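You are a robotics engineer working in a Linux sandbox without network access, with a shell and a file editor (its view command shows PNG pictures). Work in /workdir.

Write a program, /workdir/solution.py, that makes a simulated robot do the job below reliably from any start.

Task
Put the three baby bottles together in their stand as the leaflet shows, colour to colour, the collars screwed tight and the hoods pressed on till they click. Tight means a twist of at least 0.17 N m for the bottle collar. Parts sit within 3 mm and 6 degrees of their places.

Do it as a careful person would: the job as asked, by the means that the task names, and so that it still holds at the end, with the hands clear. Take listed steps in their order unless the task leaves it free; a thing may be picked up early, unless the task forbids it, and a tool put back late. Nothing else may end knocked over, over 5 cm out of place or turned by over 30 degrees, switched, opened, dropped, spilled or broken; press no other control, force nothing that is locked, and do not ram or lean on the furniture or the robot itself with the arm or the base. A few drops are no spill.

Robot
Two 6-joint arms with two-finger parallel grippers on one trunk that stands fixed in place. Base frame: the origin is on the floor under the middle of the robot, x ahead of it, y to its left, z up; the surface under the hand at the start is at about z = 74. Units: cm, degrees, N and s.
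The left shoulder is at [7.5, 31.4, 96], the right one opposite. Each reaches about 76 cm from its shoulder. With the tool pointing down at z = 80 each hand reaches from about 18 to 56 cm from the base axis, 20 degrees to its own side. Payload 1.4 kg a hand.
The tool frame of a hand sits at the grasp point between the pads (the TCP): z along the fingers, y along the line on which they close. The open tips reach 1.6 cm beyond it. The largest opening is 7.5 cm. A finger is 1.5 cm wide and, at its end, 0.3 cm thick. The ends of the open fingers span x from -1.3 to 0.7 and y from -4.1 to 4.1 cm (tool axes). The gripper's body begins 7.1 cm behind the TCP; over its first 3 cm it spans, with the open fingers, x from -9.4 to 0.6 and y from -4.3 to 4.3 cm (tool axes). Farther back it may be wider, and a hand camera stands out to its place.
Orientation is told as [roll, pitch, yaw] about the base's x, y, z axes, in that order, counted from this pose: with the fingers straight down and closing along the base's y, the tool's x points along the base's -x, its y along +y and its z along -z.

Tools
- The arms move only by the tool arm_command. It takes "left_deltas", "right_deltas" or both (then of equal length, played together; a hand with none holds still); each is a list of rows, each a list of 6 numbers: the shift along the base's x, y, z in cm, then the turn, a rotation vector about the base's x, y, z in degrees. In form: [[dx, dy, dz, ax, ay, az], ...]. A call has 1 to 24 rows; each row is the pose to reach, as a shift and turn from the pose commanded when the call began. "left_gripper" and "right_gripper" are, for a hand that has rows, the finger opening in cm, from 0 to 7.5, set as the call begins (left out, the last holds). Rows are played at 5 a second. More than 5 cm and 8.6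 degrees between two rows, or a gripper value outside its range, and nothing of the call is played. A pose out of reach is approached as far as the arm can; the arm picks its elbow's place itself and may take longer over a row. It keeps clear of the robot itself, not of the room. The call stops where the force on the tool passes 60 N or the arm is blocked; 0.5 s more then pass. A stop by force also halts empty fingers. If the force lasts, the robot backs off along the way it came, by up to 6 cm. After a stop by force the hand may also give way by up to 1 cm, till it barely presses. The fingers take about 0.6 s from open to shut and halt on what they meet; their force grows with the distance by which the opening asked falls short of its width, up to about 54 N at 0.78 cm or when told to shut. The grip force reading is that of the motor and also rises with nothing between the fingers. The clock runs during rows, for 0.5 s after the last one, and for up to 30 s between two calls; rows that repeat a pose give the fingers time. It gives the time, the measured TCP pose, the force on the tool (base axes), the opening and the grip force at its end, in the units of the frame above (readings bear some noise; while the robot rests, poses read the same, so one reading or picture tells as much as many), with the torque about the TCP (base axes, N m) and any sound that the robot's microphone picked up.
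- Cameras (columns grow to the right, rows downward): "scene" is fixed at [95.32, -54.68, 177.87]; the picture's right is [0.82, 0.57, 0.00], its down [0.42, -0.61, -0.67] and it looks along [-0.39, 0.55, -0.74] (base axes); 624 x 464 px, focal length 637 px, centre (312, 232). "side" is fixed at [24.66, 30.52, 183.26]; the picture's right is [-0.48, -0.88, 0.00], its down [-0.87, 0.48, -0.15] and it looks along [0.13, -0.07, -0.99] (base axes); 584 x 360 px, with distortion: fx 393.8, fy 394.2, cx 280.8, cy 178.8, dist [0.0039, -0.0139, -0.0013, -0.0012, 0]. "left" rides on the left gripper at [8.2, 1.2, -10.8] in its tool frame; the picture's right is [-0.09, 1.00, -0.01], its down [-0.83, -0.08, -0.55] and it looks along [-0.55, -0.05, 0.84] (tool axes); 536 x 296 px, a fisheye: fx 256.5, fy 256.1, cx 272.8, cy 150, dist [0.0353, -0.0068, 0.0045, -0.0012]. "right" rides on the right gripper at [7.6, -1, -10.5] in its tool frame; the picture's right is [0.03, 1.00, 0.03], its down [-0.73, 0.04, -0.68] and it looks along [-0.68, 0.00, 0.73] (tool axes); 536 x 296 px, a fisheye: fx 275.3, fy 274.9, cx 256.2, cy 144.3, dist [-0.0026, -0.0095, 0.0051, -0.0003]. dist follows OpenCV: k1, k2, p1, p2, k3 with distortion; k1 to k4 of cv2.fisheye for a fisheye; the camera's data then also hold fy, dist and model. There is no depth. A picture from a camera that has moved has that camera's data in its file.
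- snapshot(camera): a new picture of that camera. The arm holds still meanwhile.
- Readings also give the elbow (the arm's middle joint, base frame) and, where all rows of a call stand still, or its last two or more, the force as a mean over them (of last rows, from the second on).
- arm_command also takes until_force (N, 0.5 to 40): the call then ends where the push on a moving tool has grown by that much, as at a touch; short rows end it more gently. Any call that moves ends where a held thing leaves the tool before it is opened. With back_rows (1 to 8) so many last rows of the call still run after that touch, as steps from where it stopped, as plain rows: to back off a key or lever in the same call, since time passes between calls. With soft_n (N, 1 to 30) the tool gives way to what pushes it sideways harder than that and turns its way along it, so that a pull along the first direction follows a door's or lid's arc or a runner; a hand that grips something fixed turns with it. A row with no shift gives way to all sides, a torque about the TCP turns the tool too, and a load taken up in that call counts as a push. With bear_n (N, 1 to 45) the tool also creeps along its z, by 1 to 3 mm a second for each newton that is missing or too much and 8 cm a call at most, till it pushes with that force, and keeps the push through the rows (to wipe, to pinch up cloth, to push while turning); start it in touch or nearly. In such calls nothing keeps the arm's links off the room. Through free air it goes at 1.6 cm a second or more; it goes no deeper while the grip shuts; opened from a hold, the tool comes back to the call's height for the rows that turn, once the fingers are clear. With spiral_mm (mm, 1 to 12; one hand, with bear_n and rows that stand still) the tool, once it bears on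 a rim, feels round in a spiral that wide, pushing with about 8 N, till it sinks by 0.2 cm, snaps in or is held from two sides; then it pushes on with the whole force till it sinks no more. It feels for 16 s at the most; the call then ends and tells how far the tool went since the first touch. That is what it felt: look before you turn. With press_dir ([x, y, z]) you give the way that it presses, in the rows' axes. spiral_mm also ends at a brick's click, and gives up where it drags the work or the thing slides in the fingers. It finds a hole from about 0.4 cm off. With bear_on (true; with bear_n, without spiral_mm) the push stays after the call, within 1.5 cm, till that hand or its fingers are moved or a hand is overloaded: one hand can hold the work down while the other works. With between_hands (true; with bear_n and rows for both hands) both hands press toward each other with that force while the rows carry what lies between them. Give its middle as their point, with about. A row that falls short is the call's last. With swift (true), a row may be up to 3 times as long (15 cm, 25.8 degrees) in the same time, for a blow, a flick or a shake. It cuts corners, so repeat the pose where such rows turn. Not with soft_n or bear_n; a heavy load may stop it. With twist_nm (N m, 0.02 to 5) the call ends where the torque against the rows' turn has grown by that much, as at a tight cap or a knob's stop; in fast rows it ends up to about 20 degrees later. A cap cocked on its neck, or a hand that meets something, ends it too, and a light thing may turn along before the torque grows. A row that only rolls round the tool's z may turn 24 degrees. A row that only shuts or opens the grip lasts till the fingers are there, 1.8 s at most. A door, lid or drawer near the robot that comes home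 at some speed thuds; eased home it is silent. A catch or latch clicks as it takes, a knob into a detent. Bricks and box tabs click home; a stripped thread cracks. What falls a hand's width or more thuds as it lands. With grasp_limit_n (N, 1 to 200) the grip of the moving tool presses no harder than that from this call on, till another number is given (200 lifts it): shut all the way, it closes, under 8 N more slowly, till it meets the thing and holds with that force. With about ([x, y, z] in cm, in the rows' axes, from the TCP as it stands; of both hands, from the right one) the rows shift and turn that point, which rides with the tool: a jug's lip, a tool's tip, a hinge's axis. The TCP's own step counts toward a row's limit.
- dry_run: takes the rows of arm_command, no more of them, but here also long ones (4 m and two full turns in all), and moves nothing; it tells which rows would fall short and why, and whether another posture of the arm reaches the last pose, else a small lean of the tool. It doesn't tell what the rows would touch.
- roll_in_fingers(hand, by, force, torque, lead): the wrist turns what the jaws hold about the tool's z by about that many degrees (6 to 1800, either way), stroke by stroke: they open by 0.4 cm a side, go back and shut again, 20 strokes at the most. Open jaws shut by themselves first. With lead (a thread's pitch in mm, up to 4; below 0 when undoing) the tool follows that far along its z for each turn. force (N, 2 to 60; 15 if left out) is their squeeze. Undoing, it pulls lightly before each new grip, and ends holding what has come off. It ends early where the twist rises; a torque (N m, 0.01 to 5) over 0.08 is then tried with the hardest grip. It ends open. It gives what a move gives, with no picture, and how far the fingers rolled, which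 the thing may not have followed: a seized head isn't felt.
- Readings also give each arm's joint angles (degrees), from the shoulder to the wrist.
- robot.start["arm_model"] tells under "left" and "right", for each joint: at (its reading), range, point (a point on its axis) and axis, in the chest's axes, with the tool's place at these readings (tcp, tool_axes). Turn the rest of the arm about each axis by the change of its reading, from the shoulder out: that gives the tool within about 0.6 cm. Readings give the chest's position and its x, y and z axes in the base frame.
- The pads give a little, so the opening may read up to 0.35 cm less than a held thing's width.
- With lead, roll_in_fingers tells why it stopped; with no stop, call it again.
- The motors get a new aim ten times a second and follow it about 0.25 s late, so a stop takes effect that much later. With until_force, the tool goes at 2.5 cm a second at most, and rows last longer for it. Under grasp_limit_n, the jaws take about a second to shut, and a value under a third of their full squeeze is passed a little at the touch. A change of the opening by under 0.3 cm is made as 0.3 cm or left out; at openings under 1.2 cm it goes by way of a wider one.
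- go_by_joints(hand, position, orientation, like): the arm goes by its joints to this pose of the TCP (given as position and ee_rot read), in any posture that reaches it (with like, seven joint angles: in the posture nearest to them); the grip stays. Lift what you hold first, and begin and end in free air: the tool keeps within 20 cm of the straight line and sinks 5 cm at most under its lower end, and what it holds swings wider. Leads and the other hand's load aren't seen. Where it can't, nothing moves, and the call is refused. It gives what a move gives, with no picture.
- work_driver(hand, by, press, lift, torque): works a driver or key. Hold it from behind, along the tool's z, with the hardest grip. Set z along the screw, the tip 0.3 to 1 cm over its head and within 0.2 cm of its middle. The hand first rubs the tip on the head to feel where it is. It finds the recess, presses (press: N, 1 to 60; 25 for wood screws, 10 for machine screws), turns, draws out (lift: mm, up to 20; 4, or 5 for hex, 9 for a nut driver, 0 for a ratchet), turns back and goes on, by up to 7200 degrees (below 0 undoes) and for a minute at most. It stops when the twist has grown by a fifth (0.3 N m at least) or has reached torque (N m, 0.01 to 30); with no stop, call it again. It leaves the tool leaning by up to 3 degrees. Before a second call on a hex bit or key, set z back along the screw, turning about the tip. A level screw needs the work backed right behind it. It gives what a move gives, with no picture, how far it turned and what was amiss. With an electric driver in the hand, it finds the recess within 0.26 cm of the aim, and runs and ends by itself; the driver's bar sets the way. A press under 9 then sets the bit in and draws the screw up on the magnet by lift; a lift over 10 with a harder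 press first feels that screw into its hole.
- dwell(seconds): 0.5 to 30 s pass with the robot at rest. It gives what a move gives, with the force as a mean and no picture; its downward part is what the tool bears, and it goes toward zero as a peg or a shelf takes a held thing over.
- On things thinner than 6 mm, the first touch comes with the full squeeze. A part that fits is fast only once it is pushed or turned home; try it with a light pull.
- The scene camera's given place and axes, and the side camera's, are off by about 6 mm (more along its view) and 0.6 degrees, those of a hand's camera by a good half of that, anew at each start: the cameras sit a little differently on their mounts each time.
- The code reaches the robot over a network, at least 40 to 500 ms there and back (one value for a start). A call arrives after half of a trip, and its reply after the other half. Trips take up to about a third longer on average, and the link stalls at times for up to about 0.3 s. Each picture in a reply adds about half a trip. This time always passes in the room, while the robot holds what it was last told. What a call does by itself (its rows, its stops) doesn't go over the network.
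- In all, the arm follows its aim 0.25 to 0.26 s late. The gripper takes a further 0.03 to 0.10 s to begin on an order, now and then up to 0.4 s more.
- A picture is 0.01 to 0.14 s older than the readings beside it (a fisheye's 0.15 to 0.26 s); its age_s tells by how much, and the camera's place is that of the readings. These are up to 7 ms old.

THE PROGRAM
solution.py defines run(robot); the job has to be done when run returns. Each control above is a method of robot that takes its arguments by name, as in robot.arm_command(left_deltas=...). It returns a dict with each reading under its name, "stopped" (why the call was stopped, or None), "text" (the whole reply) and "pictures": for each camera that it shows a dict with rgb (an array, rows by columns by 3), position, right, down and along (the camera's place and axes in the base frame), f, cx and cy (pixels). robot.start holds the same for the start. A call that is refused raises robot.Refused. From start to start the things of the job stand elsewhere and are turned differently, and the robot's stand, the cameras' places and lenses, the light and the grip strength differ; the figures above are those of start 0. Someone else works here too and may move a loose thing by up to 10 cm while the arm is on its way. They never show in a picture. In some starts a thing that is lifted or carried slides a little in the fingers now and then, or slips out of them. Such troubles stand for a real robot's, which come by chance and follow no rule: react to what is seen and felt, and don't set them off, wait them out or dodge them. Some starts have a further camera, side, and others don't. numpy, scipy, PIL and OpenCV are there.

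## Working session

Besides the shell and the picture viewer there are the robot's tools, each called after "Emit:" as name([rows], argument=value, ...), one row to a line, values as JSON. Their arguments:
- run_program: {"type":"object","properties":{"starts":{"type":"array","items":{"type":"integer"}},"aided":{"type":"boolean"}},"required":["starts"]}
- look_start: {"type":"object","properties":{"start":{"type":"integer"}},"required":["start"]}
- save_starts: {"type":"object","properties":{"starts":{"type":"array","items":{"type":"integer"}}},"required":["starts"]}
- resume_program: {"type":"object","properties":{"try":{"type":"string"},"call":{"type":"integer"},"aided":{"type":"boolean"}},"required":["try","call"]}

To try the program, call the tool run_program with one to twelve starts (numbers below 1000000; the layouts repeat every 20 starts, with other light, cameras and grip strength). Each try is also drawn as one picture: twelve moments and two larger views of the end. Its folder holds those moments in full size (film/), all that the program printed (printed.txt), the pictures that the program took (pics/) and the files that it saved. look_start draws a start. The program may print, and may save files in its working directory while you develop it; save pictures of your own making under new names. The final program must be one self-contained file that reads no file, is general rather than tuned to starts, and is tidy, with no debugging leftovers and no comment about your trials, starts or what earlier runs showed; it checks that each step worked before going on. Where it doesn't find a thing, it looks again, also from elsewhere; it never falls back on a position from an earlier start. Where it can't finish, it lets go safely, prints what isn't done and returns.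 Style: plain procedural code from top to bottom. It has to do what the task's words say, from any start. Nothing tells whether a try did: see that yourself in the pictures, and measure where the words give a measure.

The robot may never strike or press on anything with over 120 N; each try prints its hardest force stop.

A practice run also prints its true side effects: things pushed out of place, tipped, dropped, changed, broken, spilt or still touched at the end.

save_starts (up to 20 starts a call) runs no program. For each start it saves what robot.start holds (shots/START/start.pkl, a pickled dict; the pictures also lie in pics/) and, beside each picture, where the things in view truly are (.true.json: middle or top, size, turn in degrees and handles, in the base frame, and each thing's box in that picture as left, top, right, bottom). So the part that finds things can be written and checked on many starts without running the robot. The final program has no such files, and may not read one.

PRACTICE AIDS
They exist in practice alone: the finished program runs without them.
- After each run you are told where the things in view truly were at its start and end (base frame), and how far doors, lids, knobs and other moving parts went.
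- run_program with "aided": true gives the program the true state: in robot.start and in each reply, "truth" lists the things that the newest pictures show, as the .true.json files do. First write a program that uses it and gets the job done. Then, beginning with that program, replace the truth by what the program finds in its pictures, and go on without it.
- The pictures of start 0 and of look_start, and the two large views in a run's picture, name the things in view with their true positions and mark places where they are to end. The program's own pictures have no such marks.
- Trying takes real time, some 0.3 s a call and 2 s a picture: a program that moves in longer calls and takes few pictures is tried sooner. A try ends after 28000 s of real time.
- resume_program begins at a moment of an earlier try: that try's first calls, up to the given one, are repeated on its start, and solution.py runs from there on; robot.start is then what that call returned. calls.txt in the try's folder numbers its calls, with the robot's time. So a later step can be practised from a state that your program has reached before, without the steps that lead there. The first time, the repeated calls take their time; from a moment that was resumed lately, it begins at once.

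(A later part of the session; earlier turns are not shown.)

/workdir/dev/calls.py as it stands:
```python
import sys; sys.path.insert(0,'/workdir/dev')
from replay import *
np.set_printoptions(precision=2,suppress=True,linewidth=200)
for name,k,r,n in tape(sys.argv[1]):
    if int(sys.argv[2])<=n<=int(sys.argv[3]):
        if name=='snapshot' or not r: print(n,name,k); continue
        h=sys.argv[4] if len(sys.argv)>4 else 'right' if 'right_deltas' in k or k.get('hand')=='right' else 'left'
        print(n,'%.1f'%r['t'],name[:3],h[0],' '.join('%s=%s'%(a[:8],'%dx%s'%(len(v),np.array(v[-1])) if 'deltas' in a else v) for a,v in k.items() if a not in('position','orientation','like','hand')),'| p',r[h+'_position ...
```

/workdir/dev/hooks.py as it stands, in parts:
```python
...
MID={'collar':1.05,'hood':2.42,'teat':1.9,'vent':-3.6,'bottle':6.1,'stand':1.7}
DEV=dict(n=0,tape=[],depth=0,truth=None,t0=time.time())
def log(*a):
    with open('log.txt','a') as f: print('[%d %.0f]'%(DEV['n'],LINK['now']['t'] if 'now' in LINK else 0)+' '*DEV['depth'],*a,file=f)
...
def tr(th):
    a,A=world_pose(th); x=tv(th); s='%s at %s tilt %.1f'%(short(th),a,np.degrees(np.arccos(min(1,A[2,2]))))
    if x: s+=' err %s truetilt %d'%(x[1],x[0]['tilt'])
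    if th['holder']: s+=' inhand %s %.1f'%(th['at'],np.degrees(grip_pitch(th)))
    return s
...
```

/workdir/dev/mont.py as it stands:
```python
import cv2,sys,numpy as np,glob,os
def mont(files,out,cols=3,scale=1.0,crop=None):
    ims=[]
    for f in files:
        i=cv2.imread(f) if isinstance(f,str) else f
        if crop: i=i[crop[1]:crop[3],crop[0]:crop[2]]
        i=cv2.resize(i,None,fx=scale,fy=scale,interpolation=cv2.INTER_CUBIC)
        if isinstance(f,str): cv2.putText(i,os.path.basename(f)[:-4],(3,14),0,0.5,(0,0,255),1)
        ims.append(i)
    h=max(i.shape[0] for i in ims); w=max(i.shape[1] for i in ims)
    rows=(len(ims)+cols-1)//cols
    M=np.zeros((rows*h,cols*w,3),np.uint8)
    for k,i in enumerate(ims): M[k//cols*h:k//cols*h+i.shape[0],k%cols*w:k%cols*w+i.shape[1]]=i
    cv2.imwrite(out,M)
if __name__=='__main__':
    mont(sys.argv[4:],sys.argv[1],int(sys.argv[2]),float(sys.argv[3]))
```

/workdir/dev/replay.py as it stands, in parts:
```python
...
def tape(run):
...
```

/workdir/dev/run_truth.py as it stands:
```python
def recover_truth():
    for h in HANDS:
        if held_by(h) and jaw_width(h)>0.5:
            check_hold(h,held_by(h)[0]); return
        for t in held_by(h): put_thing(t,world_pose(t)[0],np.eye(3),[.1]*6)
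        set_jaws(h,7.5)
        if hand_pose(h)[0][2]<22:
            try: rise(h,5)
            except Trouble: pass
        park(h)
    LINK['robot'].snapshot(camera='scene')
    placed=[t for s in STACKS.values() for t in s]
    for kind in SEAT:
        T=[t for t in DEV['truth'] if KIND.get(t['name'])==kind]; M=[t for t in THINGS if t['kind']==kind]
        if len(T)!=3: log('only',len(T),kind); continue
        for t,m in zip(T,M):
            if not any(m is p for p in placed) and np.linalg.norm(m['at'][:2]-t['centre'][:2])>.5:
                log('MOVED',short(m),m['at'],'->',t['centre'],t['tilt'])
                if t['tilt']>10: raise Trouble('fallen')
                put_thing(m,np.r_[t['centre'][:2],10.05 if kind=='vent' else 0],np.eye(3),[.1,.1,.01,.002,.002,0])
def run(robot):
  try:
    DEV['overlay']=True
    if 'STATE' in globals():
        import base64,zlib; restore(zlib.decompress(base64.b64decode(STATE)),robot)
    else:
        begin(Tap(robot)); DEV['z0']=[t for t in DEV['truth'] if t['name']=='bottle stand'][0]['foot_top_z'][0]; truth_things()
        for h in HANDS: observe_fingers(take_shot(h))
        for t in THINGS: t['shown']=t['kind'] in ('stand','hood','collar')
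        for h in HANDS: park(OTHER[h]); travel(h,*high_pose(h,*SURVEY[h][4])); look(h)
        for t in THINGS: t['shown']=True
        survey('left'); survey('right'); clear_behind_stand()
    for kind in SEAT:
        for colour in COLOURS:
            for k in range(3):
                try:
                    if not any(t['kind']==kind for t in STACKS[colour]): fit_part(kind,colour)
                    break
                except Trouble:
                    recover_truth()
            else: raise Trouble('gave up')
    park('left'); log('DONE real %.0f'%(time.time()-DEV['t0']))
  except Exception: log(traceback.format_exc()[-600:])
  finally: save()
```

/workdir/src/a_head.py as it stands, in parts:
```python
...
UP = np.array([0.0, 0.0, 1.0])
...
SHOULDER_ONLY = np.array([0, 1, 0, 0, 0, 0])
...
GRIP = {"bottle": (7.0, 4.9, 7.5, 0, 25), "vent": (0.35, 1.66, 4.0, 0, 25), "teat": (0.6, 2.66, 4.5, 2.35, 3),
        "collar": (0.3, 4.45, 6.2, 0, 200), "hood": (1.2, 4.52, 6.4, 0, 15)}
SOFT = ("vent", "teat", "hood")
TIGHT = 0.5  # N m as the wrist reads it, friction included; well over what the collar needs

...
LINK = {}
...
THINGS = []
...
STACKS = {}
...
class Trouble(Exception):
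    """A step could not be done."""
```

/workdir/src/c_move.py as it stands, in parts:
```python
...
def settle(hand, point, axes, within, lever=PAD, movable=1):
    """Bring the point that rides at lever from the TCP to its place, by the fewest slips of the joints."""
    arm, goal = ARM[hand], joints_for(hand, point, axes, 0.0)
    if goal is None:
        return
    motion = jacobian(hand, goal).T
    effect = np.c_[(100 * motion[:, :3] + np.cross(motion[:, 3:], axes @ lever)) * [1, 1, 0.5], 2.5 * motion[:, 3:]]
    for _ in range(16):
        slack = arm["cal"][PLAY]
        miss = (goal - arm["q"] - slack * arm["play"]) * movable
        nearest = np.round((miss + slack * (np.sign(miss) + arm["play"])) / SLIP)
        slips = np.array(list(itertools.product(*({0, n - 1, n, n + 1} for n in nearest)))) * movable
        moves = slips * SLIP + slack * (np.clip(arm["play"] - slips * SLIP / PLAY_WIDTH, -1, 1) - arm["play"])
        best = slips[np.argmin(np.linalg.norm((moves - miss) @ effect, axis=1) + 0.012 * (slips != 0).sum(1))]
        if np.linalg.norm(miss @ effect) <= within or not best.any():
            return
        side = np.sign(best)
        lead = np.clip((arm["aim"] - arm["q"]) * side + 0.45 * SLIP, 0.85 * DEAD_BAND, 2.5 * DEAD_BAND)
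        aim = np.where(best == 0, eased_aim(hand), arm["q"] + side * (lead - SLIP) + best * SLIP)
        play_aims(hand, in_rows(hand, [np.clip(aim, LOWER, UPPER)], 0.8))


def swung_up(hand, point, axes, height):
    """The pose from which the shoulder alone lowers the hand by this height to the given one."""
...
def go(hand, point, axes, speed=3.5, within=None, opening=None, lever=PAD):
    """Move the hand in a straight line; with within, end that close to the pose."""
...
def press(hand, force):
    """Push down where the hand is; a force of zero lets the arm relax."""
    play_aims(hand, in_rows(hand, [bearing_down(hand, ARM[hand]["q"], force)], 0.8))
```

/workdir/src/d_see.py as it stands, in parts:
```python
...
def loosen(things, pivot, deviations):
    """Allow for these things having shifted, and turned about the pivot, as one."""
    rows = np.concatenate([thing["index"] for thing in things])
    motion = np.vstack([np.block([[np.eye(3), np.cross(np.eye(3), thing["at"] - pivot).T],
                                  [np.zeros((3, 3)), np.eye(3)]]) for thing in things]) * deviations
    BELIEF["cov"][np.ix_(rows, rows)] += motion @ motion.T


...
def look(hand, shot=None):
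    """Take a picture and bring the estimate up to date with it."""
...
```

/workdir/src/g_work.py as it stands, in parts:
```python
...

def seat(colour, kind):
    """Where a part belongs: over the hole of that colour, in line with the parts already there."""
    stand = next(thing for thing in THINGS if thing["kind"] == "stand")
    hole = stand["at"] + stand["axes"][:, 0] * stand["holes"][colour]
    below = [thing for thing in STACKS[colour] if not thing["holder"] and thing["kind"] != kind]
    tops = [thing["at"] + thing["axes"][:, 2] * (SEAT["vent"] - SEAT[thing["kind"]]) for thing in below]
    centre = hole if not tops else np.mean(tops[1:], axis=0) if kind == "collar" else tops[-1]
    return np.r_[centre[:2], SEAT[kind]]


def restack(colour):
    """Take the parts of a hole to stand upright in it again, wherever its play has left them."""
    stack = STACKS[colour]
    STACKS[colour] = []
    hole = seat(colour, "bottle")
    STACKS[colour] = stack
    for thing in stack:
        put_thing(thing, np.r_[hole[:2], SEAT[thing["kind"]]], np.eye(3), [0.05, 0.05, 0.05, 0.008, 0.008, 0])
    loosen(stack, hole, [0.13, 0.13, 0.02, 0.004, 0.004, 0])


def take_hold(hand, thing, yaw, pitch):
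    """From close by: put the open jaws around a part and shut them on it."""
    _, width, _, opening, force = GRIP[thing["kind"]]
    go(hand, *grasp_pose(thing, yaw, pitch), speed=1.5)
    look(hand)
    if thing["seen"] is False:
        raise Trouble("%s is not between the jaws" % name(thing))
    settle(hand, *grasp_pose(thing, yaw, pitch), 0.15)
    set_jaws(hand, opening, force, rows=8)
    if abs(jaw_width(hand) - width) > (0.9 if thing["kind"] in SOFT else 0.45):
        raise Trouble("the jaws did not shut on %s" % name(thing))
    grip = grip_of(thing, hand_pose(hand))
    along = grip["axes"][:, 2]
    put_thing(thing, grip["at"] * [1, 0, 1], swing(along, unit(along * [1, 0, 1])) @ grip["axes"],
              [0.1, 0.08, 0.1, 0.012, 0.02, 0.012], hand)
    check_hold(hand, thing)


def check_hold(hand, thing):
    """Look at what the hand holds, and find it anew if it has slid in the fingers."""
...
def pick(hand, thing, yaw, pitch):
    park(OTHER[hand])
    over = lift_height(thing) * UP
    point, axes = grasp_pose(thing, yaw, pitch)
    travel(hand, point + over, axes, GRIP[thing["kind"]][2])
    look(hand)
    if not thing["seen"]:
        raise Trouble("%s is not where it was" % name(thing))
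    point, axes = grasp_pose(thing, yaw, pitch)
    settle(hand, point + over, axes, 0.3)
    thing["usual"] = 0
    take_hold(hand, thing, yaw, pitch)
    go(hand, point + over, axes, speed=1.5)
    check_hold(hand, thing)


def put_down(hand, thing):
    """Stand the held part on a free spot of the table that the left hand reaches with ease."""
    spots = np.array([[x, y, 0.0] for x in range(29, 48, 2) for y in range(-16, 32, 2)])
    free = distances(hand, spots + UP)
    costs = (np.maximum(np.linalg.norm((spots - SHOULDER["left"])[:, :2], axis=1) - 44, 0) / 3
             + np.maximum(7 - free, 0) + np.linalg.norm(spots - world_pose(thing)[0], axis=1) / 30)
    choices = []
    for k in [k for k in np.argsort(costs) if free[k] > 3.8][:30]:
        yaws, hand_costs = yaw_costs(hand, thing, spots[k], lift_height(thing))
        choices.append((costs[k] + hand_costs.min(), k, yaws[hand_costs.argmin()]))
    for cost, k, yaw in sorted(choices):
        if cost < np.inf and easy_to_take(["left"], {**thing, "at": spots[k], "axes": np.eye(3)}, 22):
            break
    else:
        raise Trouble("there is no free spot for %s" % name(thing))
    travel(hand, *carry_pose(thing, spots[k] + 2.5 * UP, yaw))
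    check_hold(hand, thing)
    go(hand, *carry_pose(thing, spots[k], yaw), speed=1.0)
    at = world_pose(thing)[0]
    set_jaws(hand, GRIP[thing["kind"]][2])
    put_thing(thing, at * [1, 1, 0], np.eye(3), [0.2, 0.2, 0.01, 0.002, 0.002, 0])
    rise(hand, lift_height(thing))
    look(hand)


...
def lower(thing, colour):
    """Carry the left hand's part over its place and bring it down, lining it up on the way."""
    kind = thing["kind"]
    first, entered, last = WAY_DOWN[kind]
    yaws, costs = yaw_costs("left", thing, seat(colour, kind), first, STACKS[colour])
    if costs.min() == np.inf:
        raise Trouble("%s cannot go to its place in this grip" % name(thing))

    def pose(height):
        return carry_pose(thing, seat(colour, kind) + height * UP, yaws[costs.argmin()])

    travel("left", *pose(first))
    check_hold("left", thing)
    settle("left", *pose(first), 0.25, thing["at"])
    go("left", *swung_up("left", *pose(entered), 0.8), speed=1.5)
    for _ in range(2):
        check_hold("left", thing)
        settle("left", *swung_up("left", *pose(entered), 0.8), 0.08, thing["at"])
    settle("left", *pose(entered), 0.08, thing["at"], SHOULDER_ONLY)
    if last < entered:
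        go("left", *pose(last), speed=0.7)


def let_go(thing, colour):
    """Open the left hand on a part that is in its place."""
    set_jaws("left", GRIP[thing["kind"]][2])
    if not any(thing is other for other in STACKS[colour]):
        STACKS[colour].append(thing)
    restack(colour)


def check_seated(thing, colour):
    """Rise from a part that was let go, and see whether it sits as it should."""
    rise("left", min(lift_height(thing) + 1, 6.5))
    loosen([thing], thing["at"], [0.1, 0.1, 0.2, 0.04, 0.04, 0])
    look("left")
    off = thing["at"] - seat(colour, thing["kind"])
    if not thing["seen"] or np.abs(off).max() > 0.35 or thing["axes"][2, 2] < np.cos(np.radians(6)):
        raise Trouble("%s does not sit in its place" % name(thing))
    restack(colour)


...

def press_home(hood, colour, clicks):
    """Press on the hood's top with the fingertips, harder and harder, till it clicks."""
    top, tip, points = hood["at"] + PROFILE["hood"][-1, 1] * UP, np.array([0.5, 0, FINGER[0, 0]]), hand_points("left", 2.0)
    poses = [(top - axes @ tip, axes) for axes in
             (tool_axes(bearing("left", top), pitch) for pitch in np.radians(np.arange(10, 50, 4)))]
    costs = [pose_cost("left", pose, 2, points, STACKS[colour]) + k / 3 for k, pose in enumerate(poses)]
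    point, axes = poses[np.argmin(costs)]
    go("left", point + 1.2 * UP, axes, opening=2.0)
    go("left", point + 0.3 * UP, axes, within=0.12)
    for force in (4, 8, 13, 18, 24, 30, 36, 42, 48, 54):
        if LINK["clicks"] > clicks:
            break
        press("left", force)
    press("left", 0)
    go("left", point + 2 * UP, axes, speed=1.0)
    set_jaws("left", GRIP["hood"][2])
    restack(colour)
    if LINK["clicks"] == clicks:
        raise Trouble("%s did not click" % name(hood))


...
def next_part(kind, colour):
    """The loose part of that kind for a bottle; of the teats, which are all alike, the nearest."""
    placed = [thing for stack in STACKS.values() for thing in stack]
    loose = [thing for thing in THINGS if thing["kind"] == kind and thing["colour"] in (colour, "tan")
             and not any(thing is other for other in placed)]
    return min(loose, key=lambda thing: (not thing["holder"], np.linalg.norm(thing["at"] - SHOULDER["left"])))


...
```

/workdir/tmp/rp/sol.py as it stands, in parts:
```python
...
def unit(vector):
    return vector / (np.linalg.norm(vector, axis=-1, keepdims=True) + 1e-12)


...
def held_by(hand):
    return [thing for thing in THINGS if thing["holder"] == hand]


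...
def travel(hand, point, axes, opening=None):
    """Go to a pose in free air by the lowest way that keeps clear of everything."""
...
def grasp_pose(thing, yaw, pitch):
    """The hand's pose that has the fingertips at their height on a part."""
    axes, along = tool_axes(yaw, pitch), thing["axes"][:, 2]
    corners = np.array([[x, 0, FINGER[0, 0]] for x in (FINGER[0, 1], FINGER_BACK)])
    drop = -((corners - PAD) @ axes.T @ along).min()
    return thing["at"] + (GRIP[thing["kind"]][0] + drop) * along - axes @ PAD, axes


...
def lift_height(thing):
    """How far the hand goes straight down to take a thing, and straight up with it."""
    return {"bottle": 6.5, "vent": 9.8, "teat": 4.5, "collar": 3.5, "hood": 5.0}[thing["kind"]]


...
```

```bash
cd /workdir && awk '/fit_part hood yellow/,/DONE/' runs/026_start0/log.txt | grep -v "take_hold\|pick"| sed 's/look l.* | /look /; s/truetilt/tt/g' | cut -c1-150 | tail -42; python3 dev/calls.py 26/0 786 794 | cut -c1-220; ls runs/026_start0/ov | tail -7;  python3 dev/mont.py tmp/m.jpg 2 0.75 $(ls runs/026_start0/ov/* | tail -4)
```

```text
[736 927] fit_part hood yellow real 1458 cpu 33
[738 932]   look l yhoo:100
[741 934]   settle 0.3 3 [-0.18 -0.27 -0.29] [-0.19  0.02 -0.28]
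[743 936]    look l yhoo:83
[745 938]    look yhoo at [ 49.27 -16.95   0.13] tilt 0.8 err [ 0.09  0.02 -0.05] tt 0 inhand [ 1.32 -0.01  2.76] 38.6
[745 938]    -> yhoo at [ 49.27 -16.95   0.13] tilt 0.8 err [ 0.09  0.02 -0.05] tt 0 inhand [ 1.32 -0.01  2.76] 38.6 left tcp [ 48.84 -16.46   3.12] F
[747 940]   look yhoo at [ 49.23 -16.84   4.1 ] tilt 1.6 err [ 0.07  0.01 -0.08] tt 1 inhand [ 1.35 -0.01  2.73] 38.8
[747 940]   -> yhoo at [ 49.23 -16.84   4.1 ] tilt 1.6 err [ 0.07  0.01 -0.08] tt 1 inhand [ 1.35 -0.01  2.73] 38.8
[747 940]  lower yhoo yellow 
[749 945]   look yhoo at [43.06 29.3  18.18] tilt 0.6 err [ 0.15 -0.02  0.1 ] tt 1 inhand [ 1.34 -0.01  2.73] 38.7
[751 947]   look yhoo at [43.13 29.14 13.89] tilt 1.0 err [0.09 0.05 0.01] tt 1 inhand [ 1.34 -0.01  2.74] 38.6
[759 954]   settle 0.08 8 [-0.11 -0.15 -0.18] [-0.08 -0.02 -0.1 ]
[760 954]   look yhoo at [43.2  29.29 13.95] tilt 1.1 err [ 0.15  0.08 -0.03] tt 1 inhand [ 1.33 -0.    2.74] 38.6
[761 955]   settle 0.08 1 [0.15 0.01 0.7 ] [0.01 0.01 0.13]
[761 955]   -> yhoo at [43.06 29.29 13.38] tilt 0.2 err [ 0.15 -0.02 -0.  ] tt 0 inhand [ 1.33 -0.    2.74] 38.6 seat [43.04 29.28 12.95] left tcp [42
[762 957]  check_seated yhoo yellow 
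[764 958]   look l ttea:100 pbot:93 ghoo:95 ycol:100 yhoo:86 pcol:100
[764 958]   -> yhoo at [43.02 29.24 12.95] tilt 0.0 err [ 0.02 -0.06 -0.13] tt 0
[764 958]  press_home yhoo yellow 1 
[768 962]      !! arm_command ['heard: snap']
[771 966]   -> yhoo at [43.02 29.24 12.95] tilt 0.0 err [ 0.02 -0.06 -0.03] tt 0 seat [43.02 29.24 12.95] left tcp [43.1  29.19 21.03] F [-0.5, 0.2, -
[771 966] fit_part hood pink real 1511 cpu 35
[773 970]   look l pbot:67 phoo:100
[775 972]    look l phoo:99
[777 974]    look phoo at [33.06  5.82  0.03] tilt 1.7 err [ 0.01 -0.02  0.05] tt 0 inhand [ 0.24 -0.01  2.91] 8.2
[777 974]    -> phoo at [33.06  5.82  0.03] tilt 1.7 err [ 0.01 -0.02  0.05] tt 0 inhand [ 0.24 -0.01  2.91] 8.2 left tcp [32.87  6.    2.93] F [0.4, 
[779 976]   look phoo at [32.97  6.06  4.63] tilt 1.5 err [-0.06  0.11  0.05] tt 0 inhand [ 0.27 -0.01  2.87] 8.0
[779 976]   -> phoo at [32.97  6.06  4.63] tilt 1.5 err [-0.06  0.11  0.05] tt 0 inhand [ 0.27 -0.01  2.87] 8.0
[779 976]  lower phoo pink 
[781 979]   look phoo at [43.95 20.89 18.48] tilt 0.2 err [0.04 0.09 0.1 ] tt 2 inhand [ 0.29 -0.01  2.85] 8.1
[783 981]   look phoo at [43.97 20.77 13.81] tilt 0.9 err [0.04 0.07 0.02] tt 1 inhand [ 0.3  -0.01  2.84] 8.2
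[789 986]   settle 0.08 6 [-0.08  0.04 -0.25] [0.06 0.01 0.06]
[790 986]   look phoo at [44.11 20.69 14.11] tilt 0.9 err [-0.03 -0.    0.03] tt 1 inhand [ 0.31 -0.01  2.84] 8.7
[792 988]   settle 0.08 2 [ 0.23 -0.07  0.86] [ 0.07 -0.04  0.2 ]
[792 988]   -> phoo at [43.95 20.72 13.45] tilt 0.1 err [0.05 0.02 0.07] tt 1 inhand [ 0.31 -0.01  2.84] 8.7 seat [43.88 20.76 12.95] left tcp [43.83 
[793 990]  check_seated phoo pink 
[795 992]   look l ybot:87 pbot:89 ghoo:100 yhoo:91 phoo:X40
[795 992]   TROUBLE the pink hood does not sit in its place phoo at [43.86 20.72 12.95] tilt 0.0 err [ 0.56 -0.98 -0.13] tt 21
[800 999] DONE real 1555
786 984.0 arm l left_del=1x[ 0.02 -0.    0.12 -0.04 -0.18 -0.  ] | p [43.68, 20.64, 90.65] F [0.2, -0.5, -0.6] M [0.0, -0.02, -0.07] w 4.54 g 18.4  
787 984.8 arm l left_del=1x[ 0.02  0.03  0.12  0.06 -0.21  0.02] | p [43.7, 20.67, 90.76] F [4.0, -0.8, 0.4] M [0.04, 0.02, 0.04] w 4.54 g 18.0  
788 985.6 arm l left_del=1x[-0.    0.04 -0.12  0.14  0.6   0.05] | p [43.67, 20.71, 90.74] F [-0.8, 0.1, -1.6] M [-0.02, -0.02, 0.03] w 4.54 g 18.0  
789 986.5 arm l left_del=1x[ 0.17 -0.01  0.06 -0.08 -0.34  0.05] | p [43.83, 20.6, 90.95] F [4.0, -0.5, 0.2] M [-0.05, 0.06, -0.01] w 4.54 g 18.1  
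790 snapshot {'camera': 'left'}
791 987.7 arm l left_del=1x[-0.13  0.03 -0.79  0.28  1.2   0.  ] | p [43.83, 20.66, 90.88] F [-0.1, 0.6, 1.1] M [-0.02, 0.06, 0.05] w 4.54 g 18.0  
792 988.5 arm l left_del=1x[-0.06  0.01 -0.39  0.14  0.59  0.  ] | p [43.7, 20.66, 90.22] F [-4.4, 1.0, -1.5] M [-0.02, -0.02, -0.06] w 4.54 g 18.2  
793 990.1 arm l left_del=5x[ 0.01 -0.    0.12 -0.04 -0.17  0.  ] grasp_li=200 left_gri=6.4 | p [43.7, 20.65, 90.24] F [-0.1, -0.4, -0.6] M [0.0, -0.01, 0.02] w 6.43 g 0.3  
794 991.5 arm l left_del=4x[-0.05  0.04  5.98  0.05  0.34  0.08] | p [43.61, 20.74, 95.56] F [-6.3, 0.5, -2.4] M [0.04, -0.1, 0.02] w 6.43 g 0.0  
0775_left.jpg
0777_left.jpg
0779_left.jpg
0781_left.jpg
0783_left.jpg
0790_left.jpg
0795_left.jpg
```

View /workdir/tmp/m.jpg

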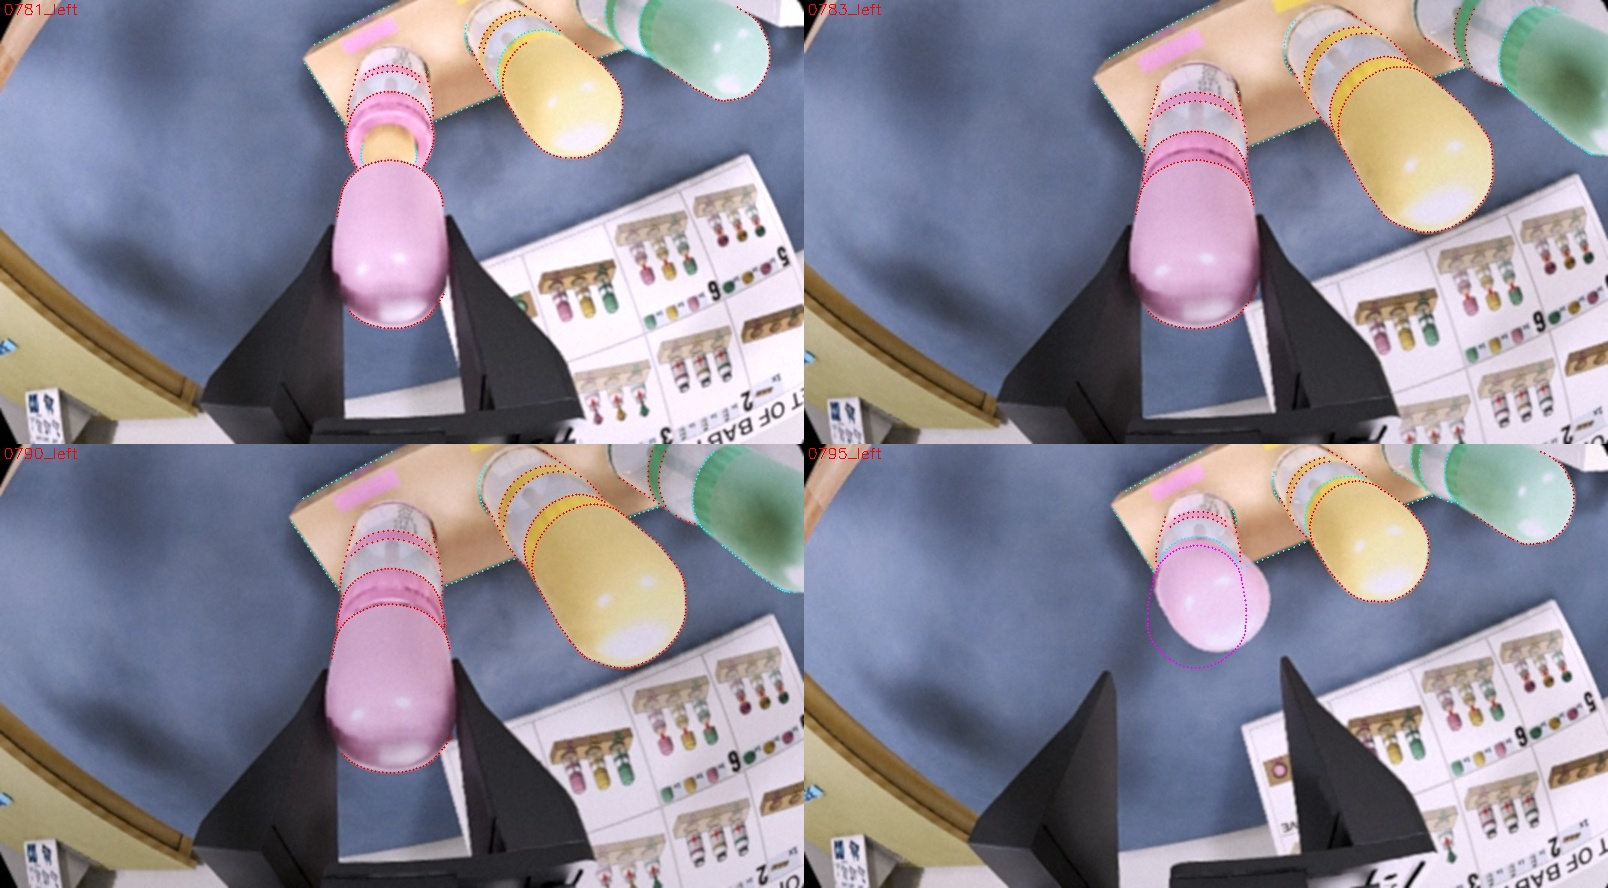

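```bash
cd /workdir && cat > dev/track.py <<'E'
import sys; sys.path.insert(0,'/workdir/dev')
from replay import *
# track.py RUN FROM TO NAME [X Y]: truth changes of the named thing nearest X Y
last=None; at=np.array(list(map(float,sys.argv[5:7]))) if len(sys.argv)>5 else None
for name,k,r,n in tape(sys.argv[1]):
    if r and r.get('truth') and int(sys.argv[2])<=n<=int(sys.argv[3]):
        L=[t for t in r['truth'] if t['name'].endswith(sys.argv[4])]
        if at is not None: L=sorted(L,key=lambda t:np.linalg.norm(t['centre'][:2]-at))[:1]; L=[t for t in L if np.linalg.norm(t['centre'][:2]-at)<4]
        v=[(t['centre'],t['yaw'],t['tilt']) for t in L]
        if v and v!=last: print(n,*v,end='; '); last=v
print()
E
python3 dev/track.py 26/0 783 800 hood 44 21;python3 dev/track.py 26/0 751 770 hood 43 29; python3 dev/track.py 26/1 0 900 "bottle stand"; python3 dev/track.py 26/1 252 266 "bottle" 45 19.5;  python3 dev/track.py 26/1 252 266 "teat" 45 19.5; python3 dev/track.py 26/1 105 305 "bottle" 42 11.5; grep -A12 "lower .hoo" runs/026_start[01]/log.txt | grep -e "-> .hoo.*seat" | cut -c1-110
```

```text
783 ([43.9, 20.7, 90.2], -62.0, 1); 787 ([43.9, 20.7, 90.3], -62.0, 1); 789 ([44.1, 20.7, 90.5], -62.0, 1); 791 ([44.0, 20.7, 90.5], -62.0, 1); 792 ([43.9, 20.7, 89.8], -62.0, 1); 793 ([43.2, 21.8, 89.5], -77.0, 22); 794 ([43.3, 21.7, 89.5], -77.0, 21); 
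751 ([43.0, 29.1, 90.3], -77.0, 1); 752 ([42.9, 29.2, 90.3], -77.0, 1); 754 ([42.9, 29.2, 90.4], -78.0, 1); 757 ([43.0, 29.2, 90.4], -78.0, 1); 761 ([42.9, 29.3, 89.8], -78.0, 0); 762 ([43.0, 29.3, 89.5], -78.0, 0); 768 ([42.9, 29.4, 89.4], -77.0, 1); 769 ([43.0, 29.4, 89.4], -77.0, 1); 770 ([43.0, 29.3, 89.4], -77.0, 0); 
0 ([45.0, 19.5, 76.0], -111.0, 0); 343 ([44.9, 19.5, 76.0], -110.0, 0); 581 ([44.8, 19.6, 76.0], -111.0, 0); 
252 ([44.9, 19.5, 81.2], 129.0, 0); 255 ([44.9, 19.5, 81.3], 129.0, 0); 256 ([44.9, 19.5, 81.2], 130.0, 0); 
252 ([45.0, 19.5, 91.6], -33.0, 0); 253 ([45.0, 19.5, 91.5], -33.0, 1); 254 ([45.2, 19.5, 89.6], -31.0, 4); 256 ([45.1, 19.5, 90.2], -31.0, 2); 258 ([45.1, 19.5, 90.1], -31.0, 2); 260 ([45.1, 19.5, 90.0], -31.0, 2); 261 ([45.0, 19.5, 89.4], -31.0, 0); 
105 ([42.1, 11.5, 84.1], 172.0, 2); 106 ([42.0, 11.5, 83.9], 172.0, 2); 107 ([41.9, 11.6, 83.3], 172.0, 2); 108 ([41.9, 11.5, 81.5], 172.0, 2); 109 ([41.8, 11.5, 81.2], 173.0, 0); 188 ([41.8, 11.5, 81.3], 173.0, 0); 193 ([41.9, 11.4, 81.3], 173.0, 0); 194 ([41.9, 11.4, 81.3], 173.0, 1); 196 ([41.9, 11.4, 81.3], 173.0, 0); 197 ([41.8, 11.5, 81.2], 173.0, 0); 292 ([41.8, 11.4, 81.3], 173.0, 0); 297 ([41.8, 11.5, 81.3], 173.0, 0); 298 ([41.8, 11.5, 81.2], 173.0, 0); 
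runs/026_start0/log.txt-[726 916]   -> ghoo at [41.93 37.62 13.11] tilt 0.2 err [ 0.04  0.02 -0.07] truetilt 1
runs/026_start0/log.txt-[761 955]   -> yhoo at [43.06 29.29 13.38] tilt 0.2 err [ 0.15 -0.02 -0.  ] truetilt 0
runs/026_start0/log.txt-[771 966]   -> yhoo at [43.02 29.24 12.95] tilt 0.0 err [ 0.02 -0.06 -0.03] truetilt 0
runs/026_start0/log.txt-[792 988]   -> phoo at [43.95 20.72 13.45] tilt 0.1 err [0.05 0.02 0.07] truetilt 1 in
runs/026_start1/log.txt-[712 925]   -> ghoo at [48.04 27.44 13.24] tilt 0.4 err [ 0.15 -0.04 -0.14] truetilt 1
runs/026_start1/log.txt-[755 972]   -> yhoo at [44.9  19.66 13.21] tilt 0.3 err [ 0.12 -0.04 -0.07] truetilt 1
runs/026_start1/log.txt-[793 1016]   -> phoo at [41.97 11.61 13.62] tilt 0.2 err [ 0.17  0.   -0.16] truetilt 
```

```bash
cd /workdir && python3 - <<'E'
p='src/c_move.py'; s=open(p).read()
s=s.replace("    for _ in range(16):\n        slack","    for nudge in range(14):\n        slack").replace("if np.linalg.norm(miss @ effect) <= within or not","if np.linalg.norm(miss @ effect) <= within * (1 + nudge / 12) or not")
open(p,'w').write(s)
p='src/a_head.py'; s=open(p).read()
s=s.replace('"collar": (0.3, 4.45, 6.2, 0, 200)','"collar": (0.3, 4.51, 6.2, 0, 200)').replace('SOFT = ("vent", "teat", "hood")\n','')
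open(p,'w').write(s)
p='src/d_see.py'; s=open(p).read()
s=s.replace('thing["kind"] in SOFT','thing["kind"] not in ("bottle", "fingers")')
open(p,'w').write(s)
p='src/g_work.py'; s=open(p).read()
s=s.replace('> (0.9 if thing["kind"] in SOFT else 0.45):','> (0.9 if thing["kind"] in ("teat", "hood") else 0.45):')
a=s.index('    over = lift_height(thing) * UP\n'); b=s.index('def put_down(')
s=s[:a]+'''    point, axes = grasp_pose(thing, yaw, pitch)
    back = (6.5 if thing["kind"] == "bottle" else 4.5) * unit(UP - axes[:, 2])
    travel(hand, point + back, axes, GRIP[thing["kind"]][2])
    look(hand)
    if not thing["seen"]:
        raise Trouble("%s is not where it was" % name(thing))
    point, axes = grasp_pose(thing, yaw, pitch)
    settle(hand, point + back, axes, 0.35)
    thing["usual"] = 0
    take_hold(hand, thing, yaw, pitch)
    go(hand, point + lift_height(thing) * UP, axes, speed=1.5)
    check_hold(hand, thing)


'''+s[b:]
s=s.replace('go("left", *swung_up("left", *pose(entered), 0.8), speed=1.5)','go("left", *swung_up("left", *pose(entered + 0.3), 0.8), speed=1.2)')
s=s.replace('settle("left", *pose(entered), 0.08, thing["at"], SHOULDER_ONLY)','settle("left", *pose(entered), 0.11, thing["at"], SHOULDER_ONLY)')
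s=s.replace('''    loosen(stack, hole, [0.13, 0.13, 0.02, 0.004, 0.004, 0])
''','''    loosen(stack, hole, [0.13, 0.13, 0.02, 0.006, 0.006, 0])
    loosen([the_stand()] + placed_parts(), the_stand()["at"], [0.05, 0.05, 0, 0, 0, 0.003])
''')
s=s.replace('''def seat(colour, kind):''','''def the_stand():
    return next(thing for thing in THINGS if thing["kind"] == "stand")


def placed_parts():
    return [thing for stack in STACKS.values() for thing in stack]


def seat(colour, kind):''').replace('''    stand = next(thing for thing in THINGS if thing["kind"] == "stand")
    hole =''','''    stand = the_stand()
    hole =''').replace('''    placed = [thing for stack in STACKS.values() for thing in stack]
''','').replace("for other in placed)]","for other in placed_parts())]")
s=s.replace('''[0.1, 0.1, 0.2, 0.04, 0.04, 0])''','''[0.1, 0.1, 0.05, 0.04, 0.04, 0])''').replace('np.abs(off).max() > 0.35 or thing["axes"][2, 2] < np.cos(np.radians(6))','np.abs(off).max() > 0.4 or thing["axes"][2, 2] < np.cos(np.radians(7))')
s=s.replace('''    else:
        let_go(thing, colour)
    check_seated''','''    else:
        if kind == "hood":
            press_till_click((3, 7, 12, 17, 22), clicks)
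        let_go(thing, colour)
    check_seated''')
s=s.replace('''    for force in (4, 8, 13, 18, 24, 30, 36, 42, 48, 54):
        if LINK["clicks"] > clicks:
            break
        press("left", force)
    press("left", 0)
''','''    press_till_click((4, 8, 13, 18, 24, 30, 36, 42, 48, 54), clicks)
''').replace('''def press_home(''','''def press_till_click(forces, clicks):
    for force in forces:
        if LINK["clicks"] == clicks:
            press("left", force)
    press("left", 0)


def press_home(''')
open(p,'w').write(s)
p='dev/run_truth.py'; s=open(p).read()
s=s.replace('''                if t['tilt']>10: raise Trouble('fallen')
''','''                if t['tilt']>10 or abs(t['centre'][2]-DEV['z0']-MID[kind]-(10.05 if kind=='vent' else 0))>.4:
                    log('FALLEN'); m['shown']=False; m['at']=np.array([200.,0,0]); DEV['skip']=DEV.get('skip',[])+[DEV['colour']]; continue
''').replace("if not any(m is p for p in placed) and","if m['shown'] and not any(m is p for p in placed) and")
s=s.replace("if not any(t['kind']==kind for t in STACKS[colour]): fit_part","DEV['colour']=colour\n                    if colour not in DEV.get('skip',[]) and not any(t['kind']==kind for t in STACKS[colour]): fit_part")
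s=s.replace("            check_hold(h,held_by(h)[0]); return\n","            try: check_hold(h,held_by(h)[0]); return\n            except Trouble:\n                if held_by(h)[0]['kind']!='teat': raise\n")
s=s.replace("DEV['overlay']=True","DEV['overlay']=False")
open(p,'w').write(s)
E
bash dev/mk.sh dev/run_truth.py; python3 dev/fake.py 2 | cut -c1-200
```

```text
2 Lgbot:10 Lybot:10 Lpbot:10 Lgven:38 Lyven:42 Lpven:38 Lttea:10 Lttea:14 Lttea:22 Lgcol:22 Lycol:10 Rpcol:10 Lpcol:10 Lghoo:38 Ryhoo:10 Lyhoo:10 Lphoo:26
    [] [767 1111] DONE real 18
```

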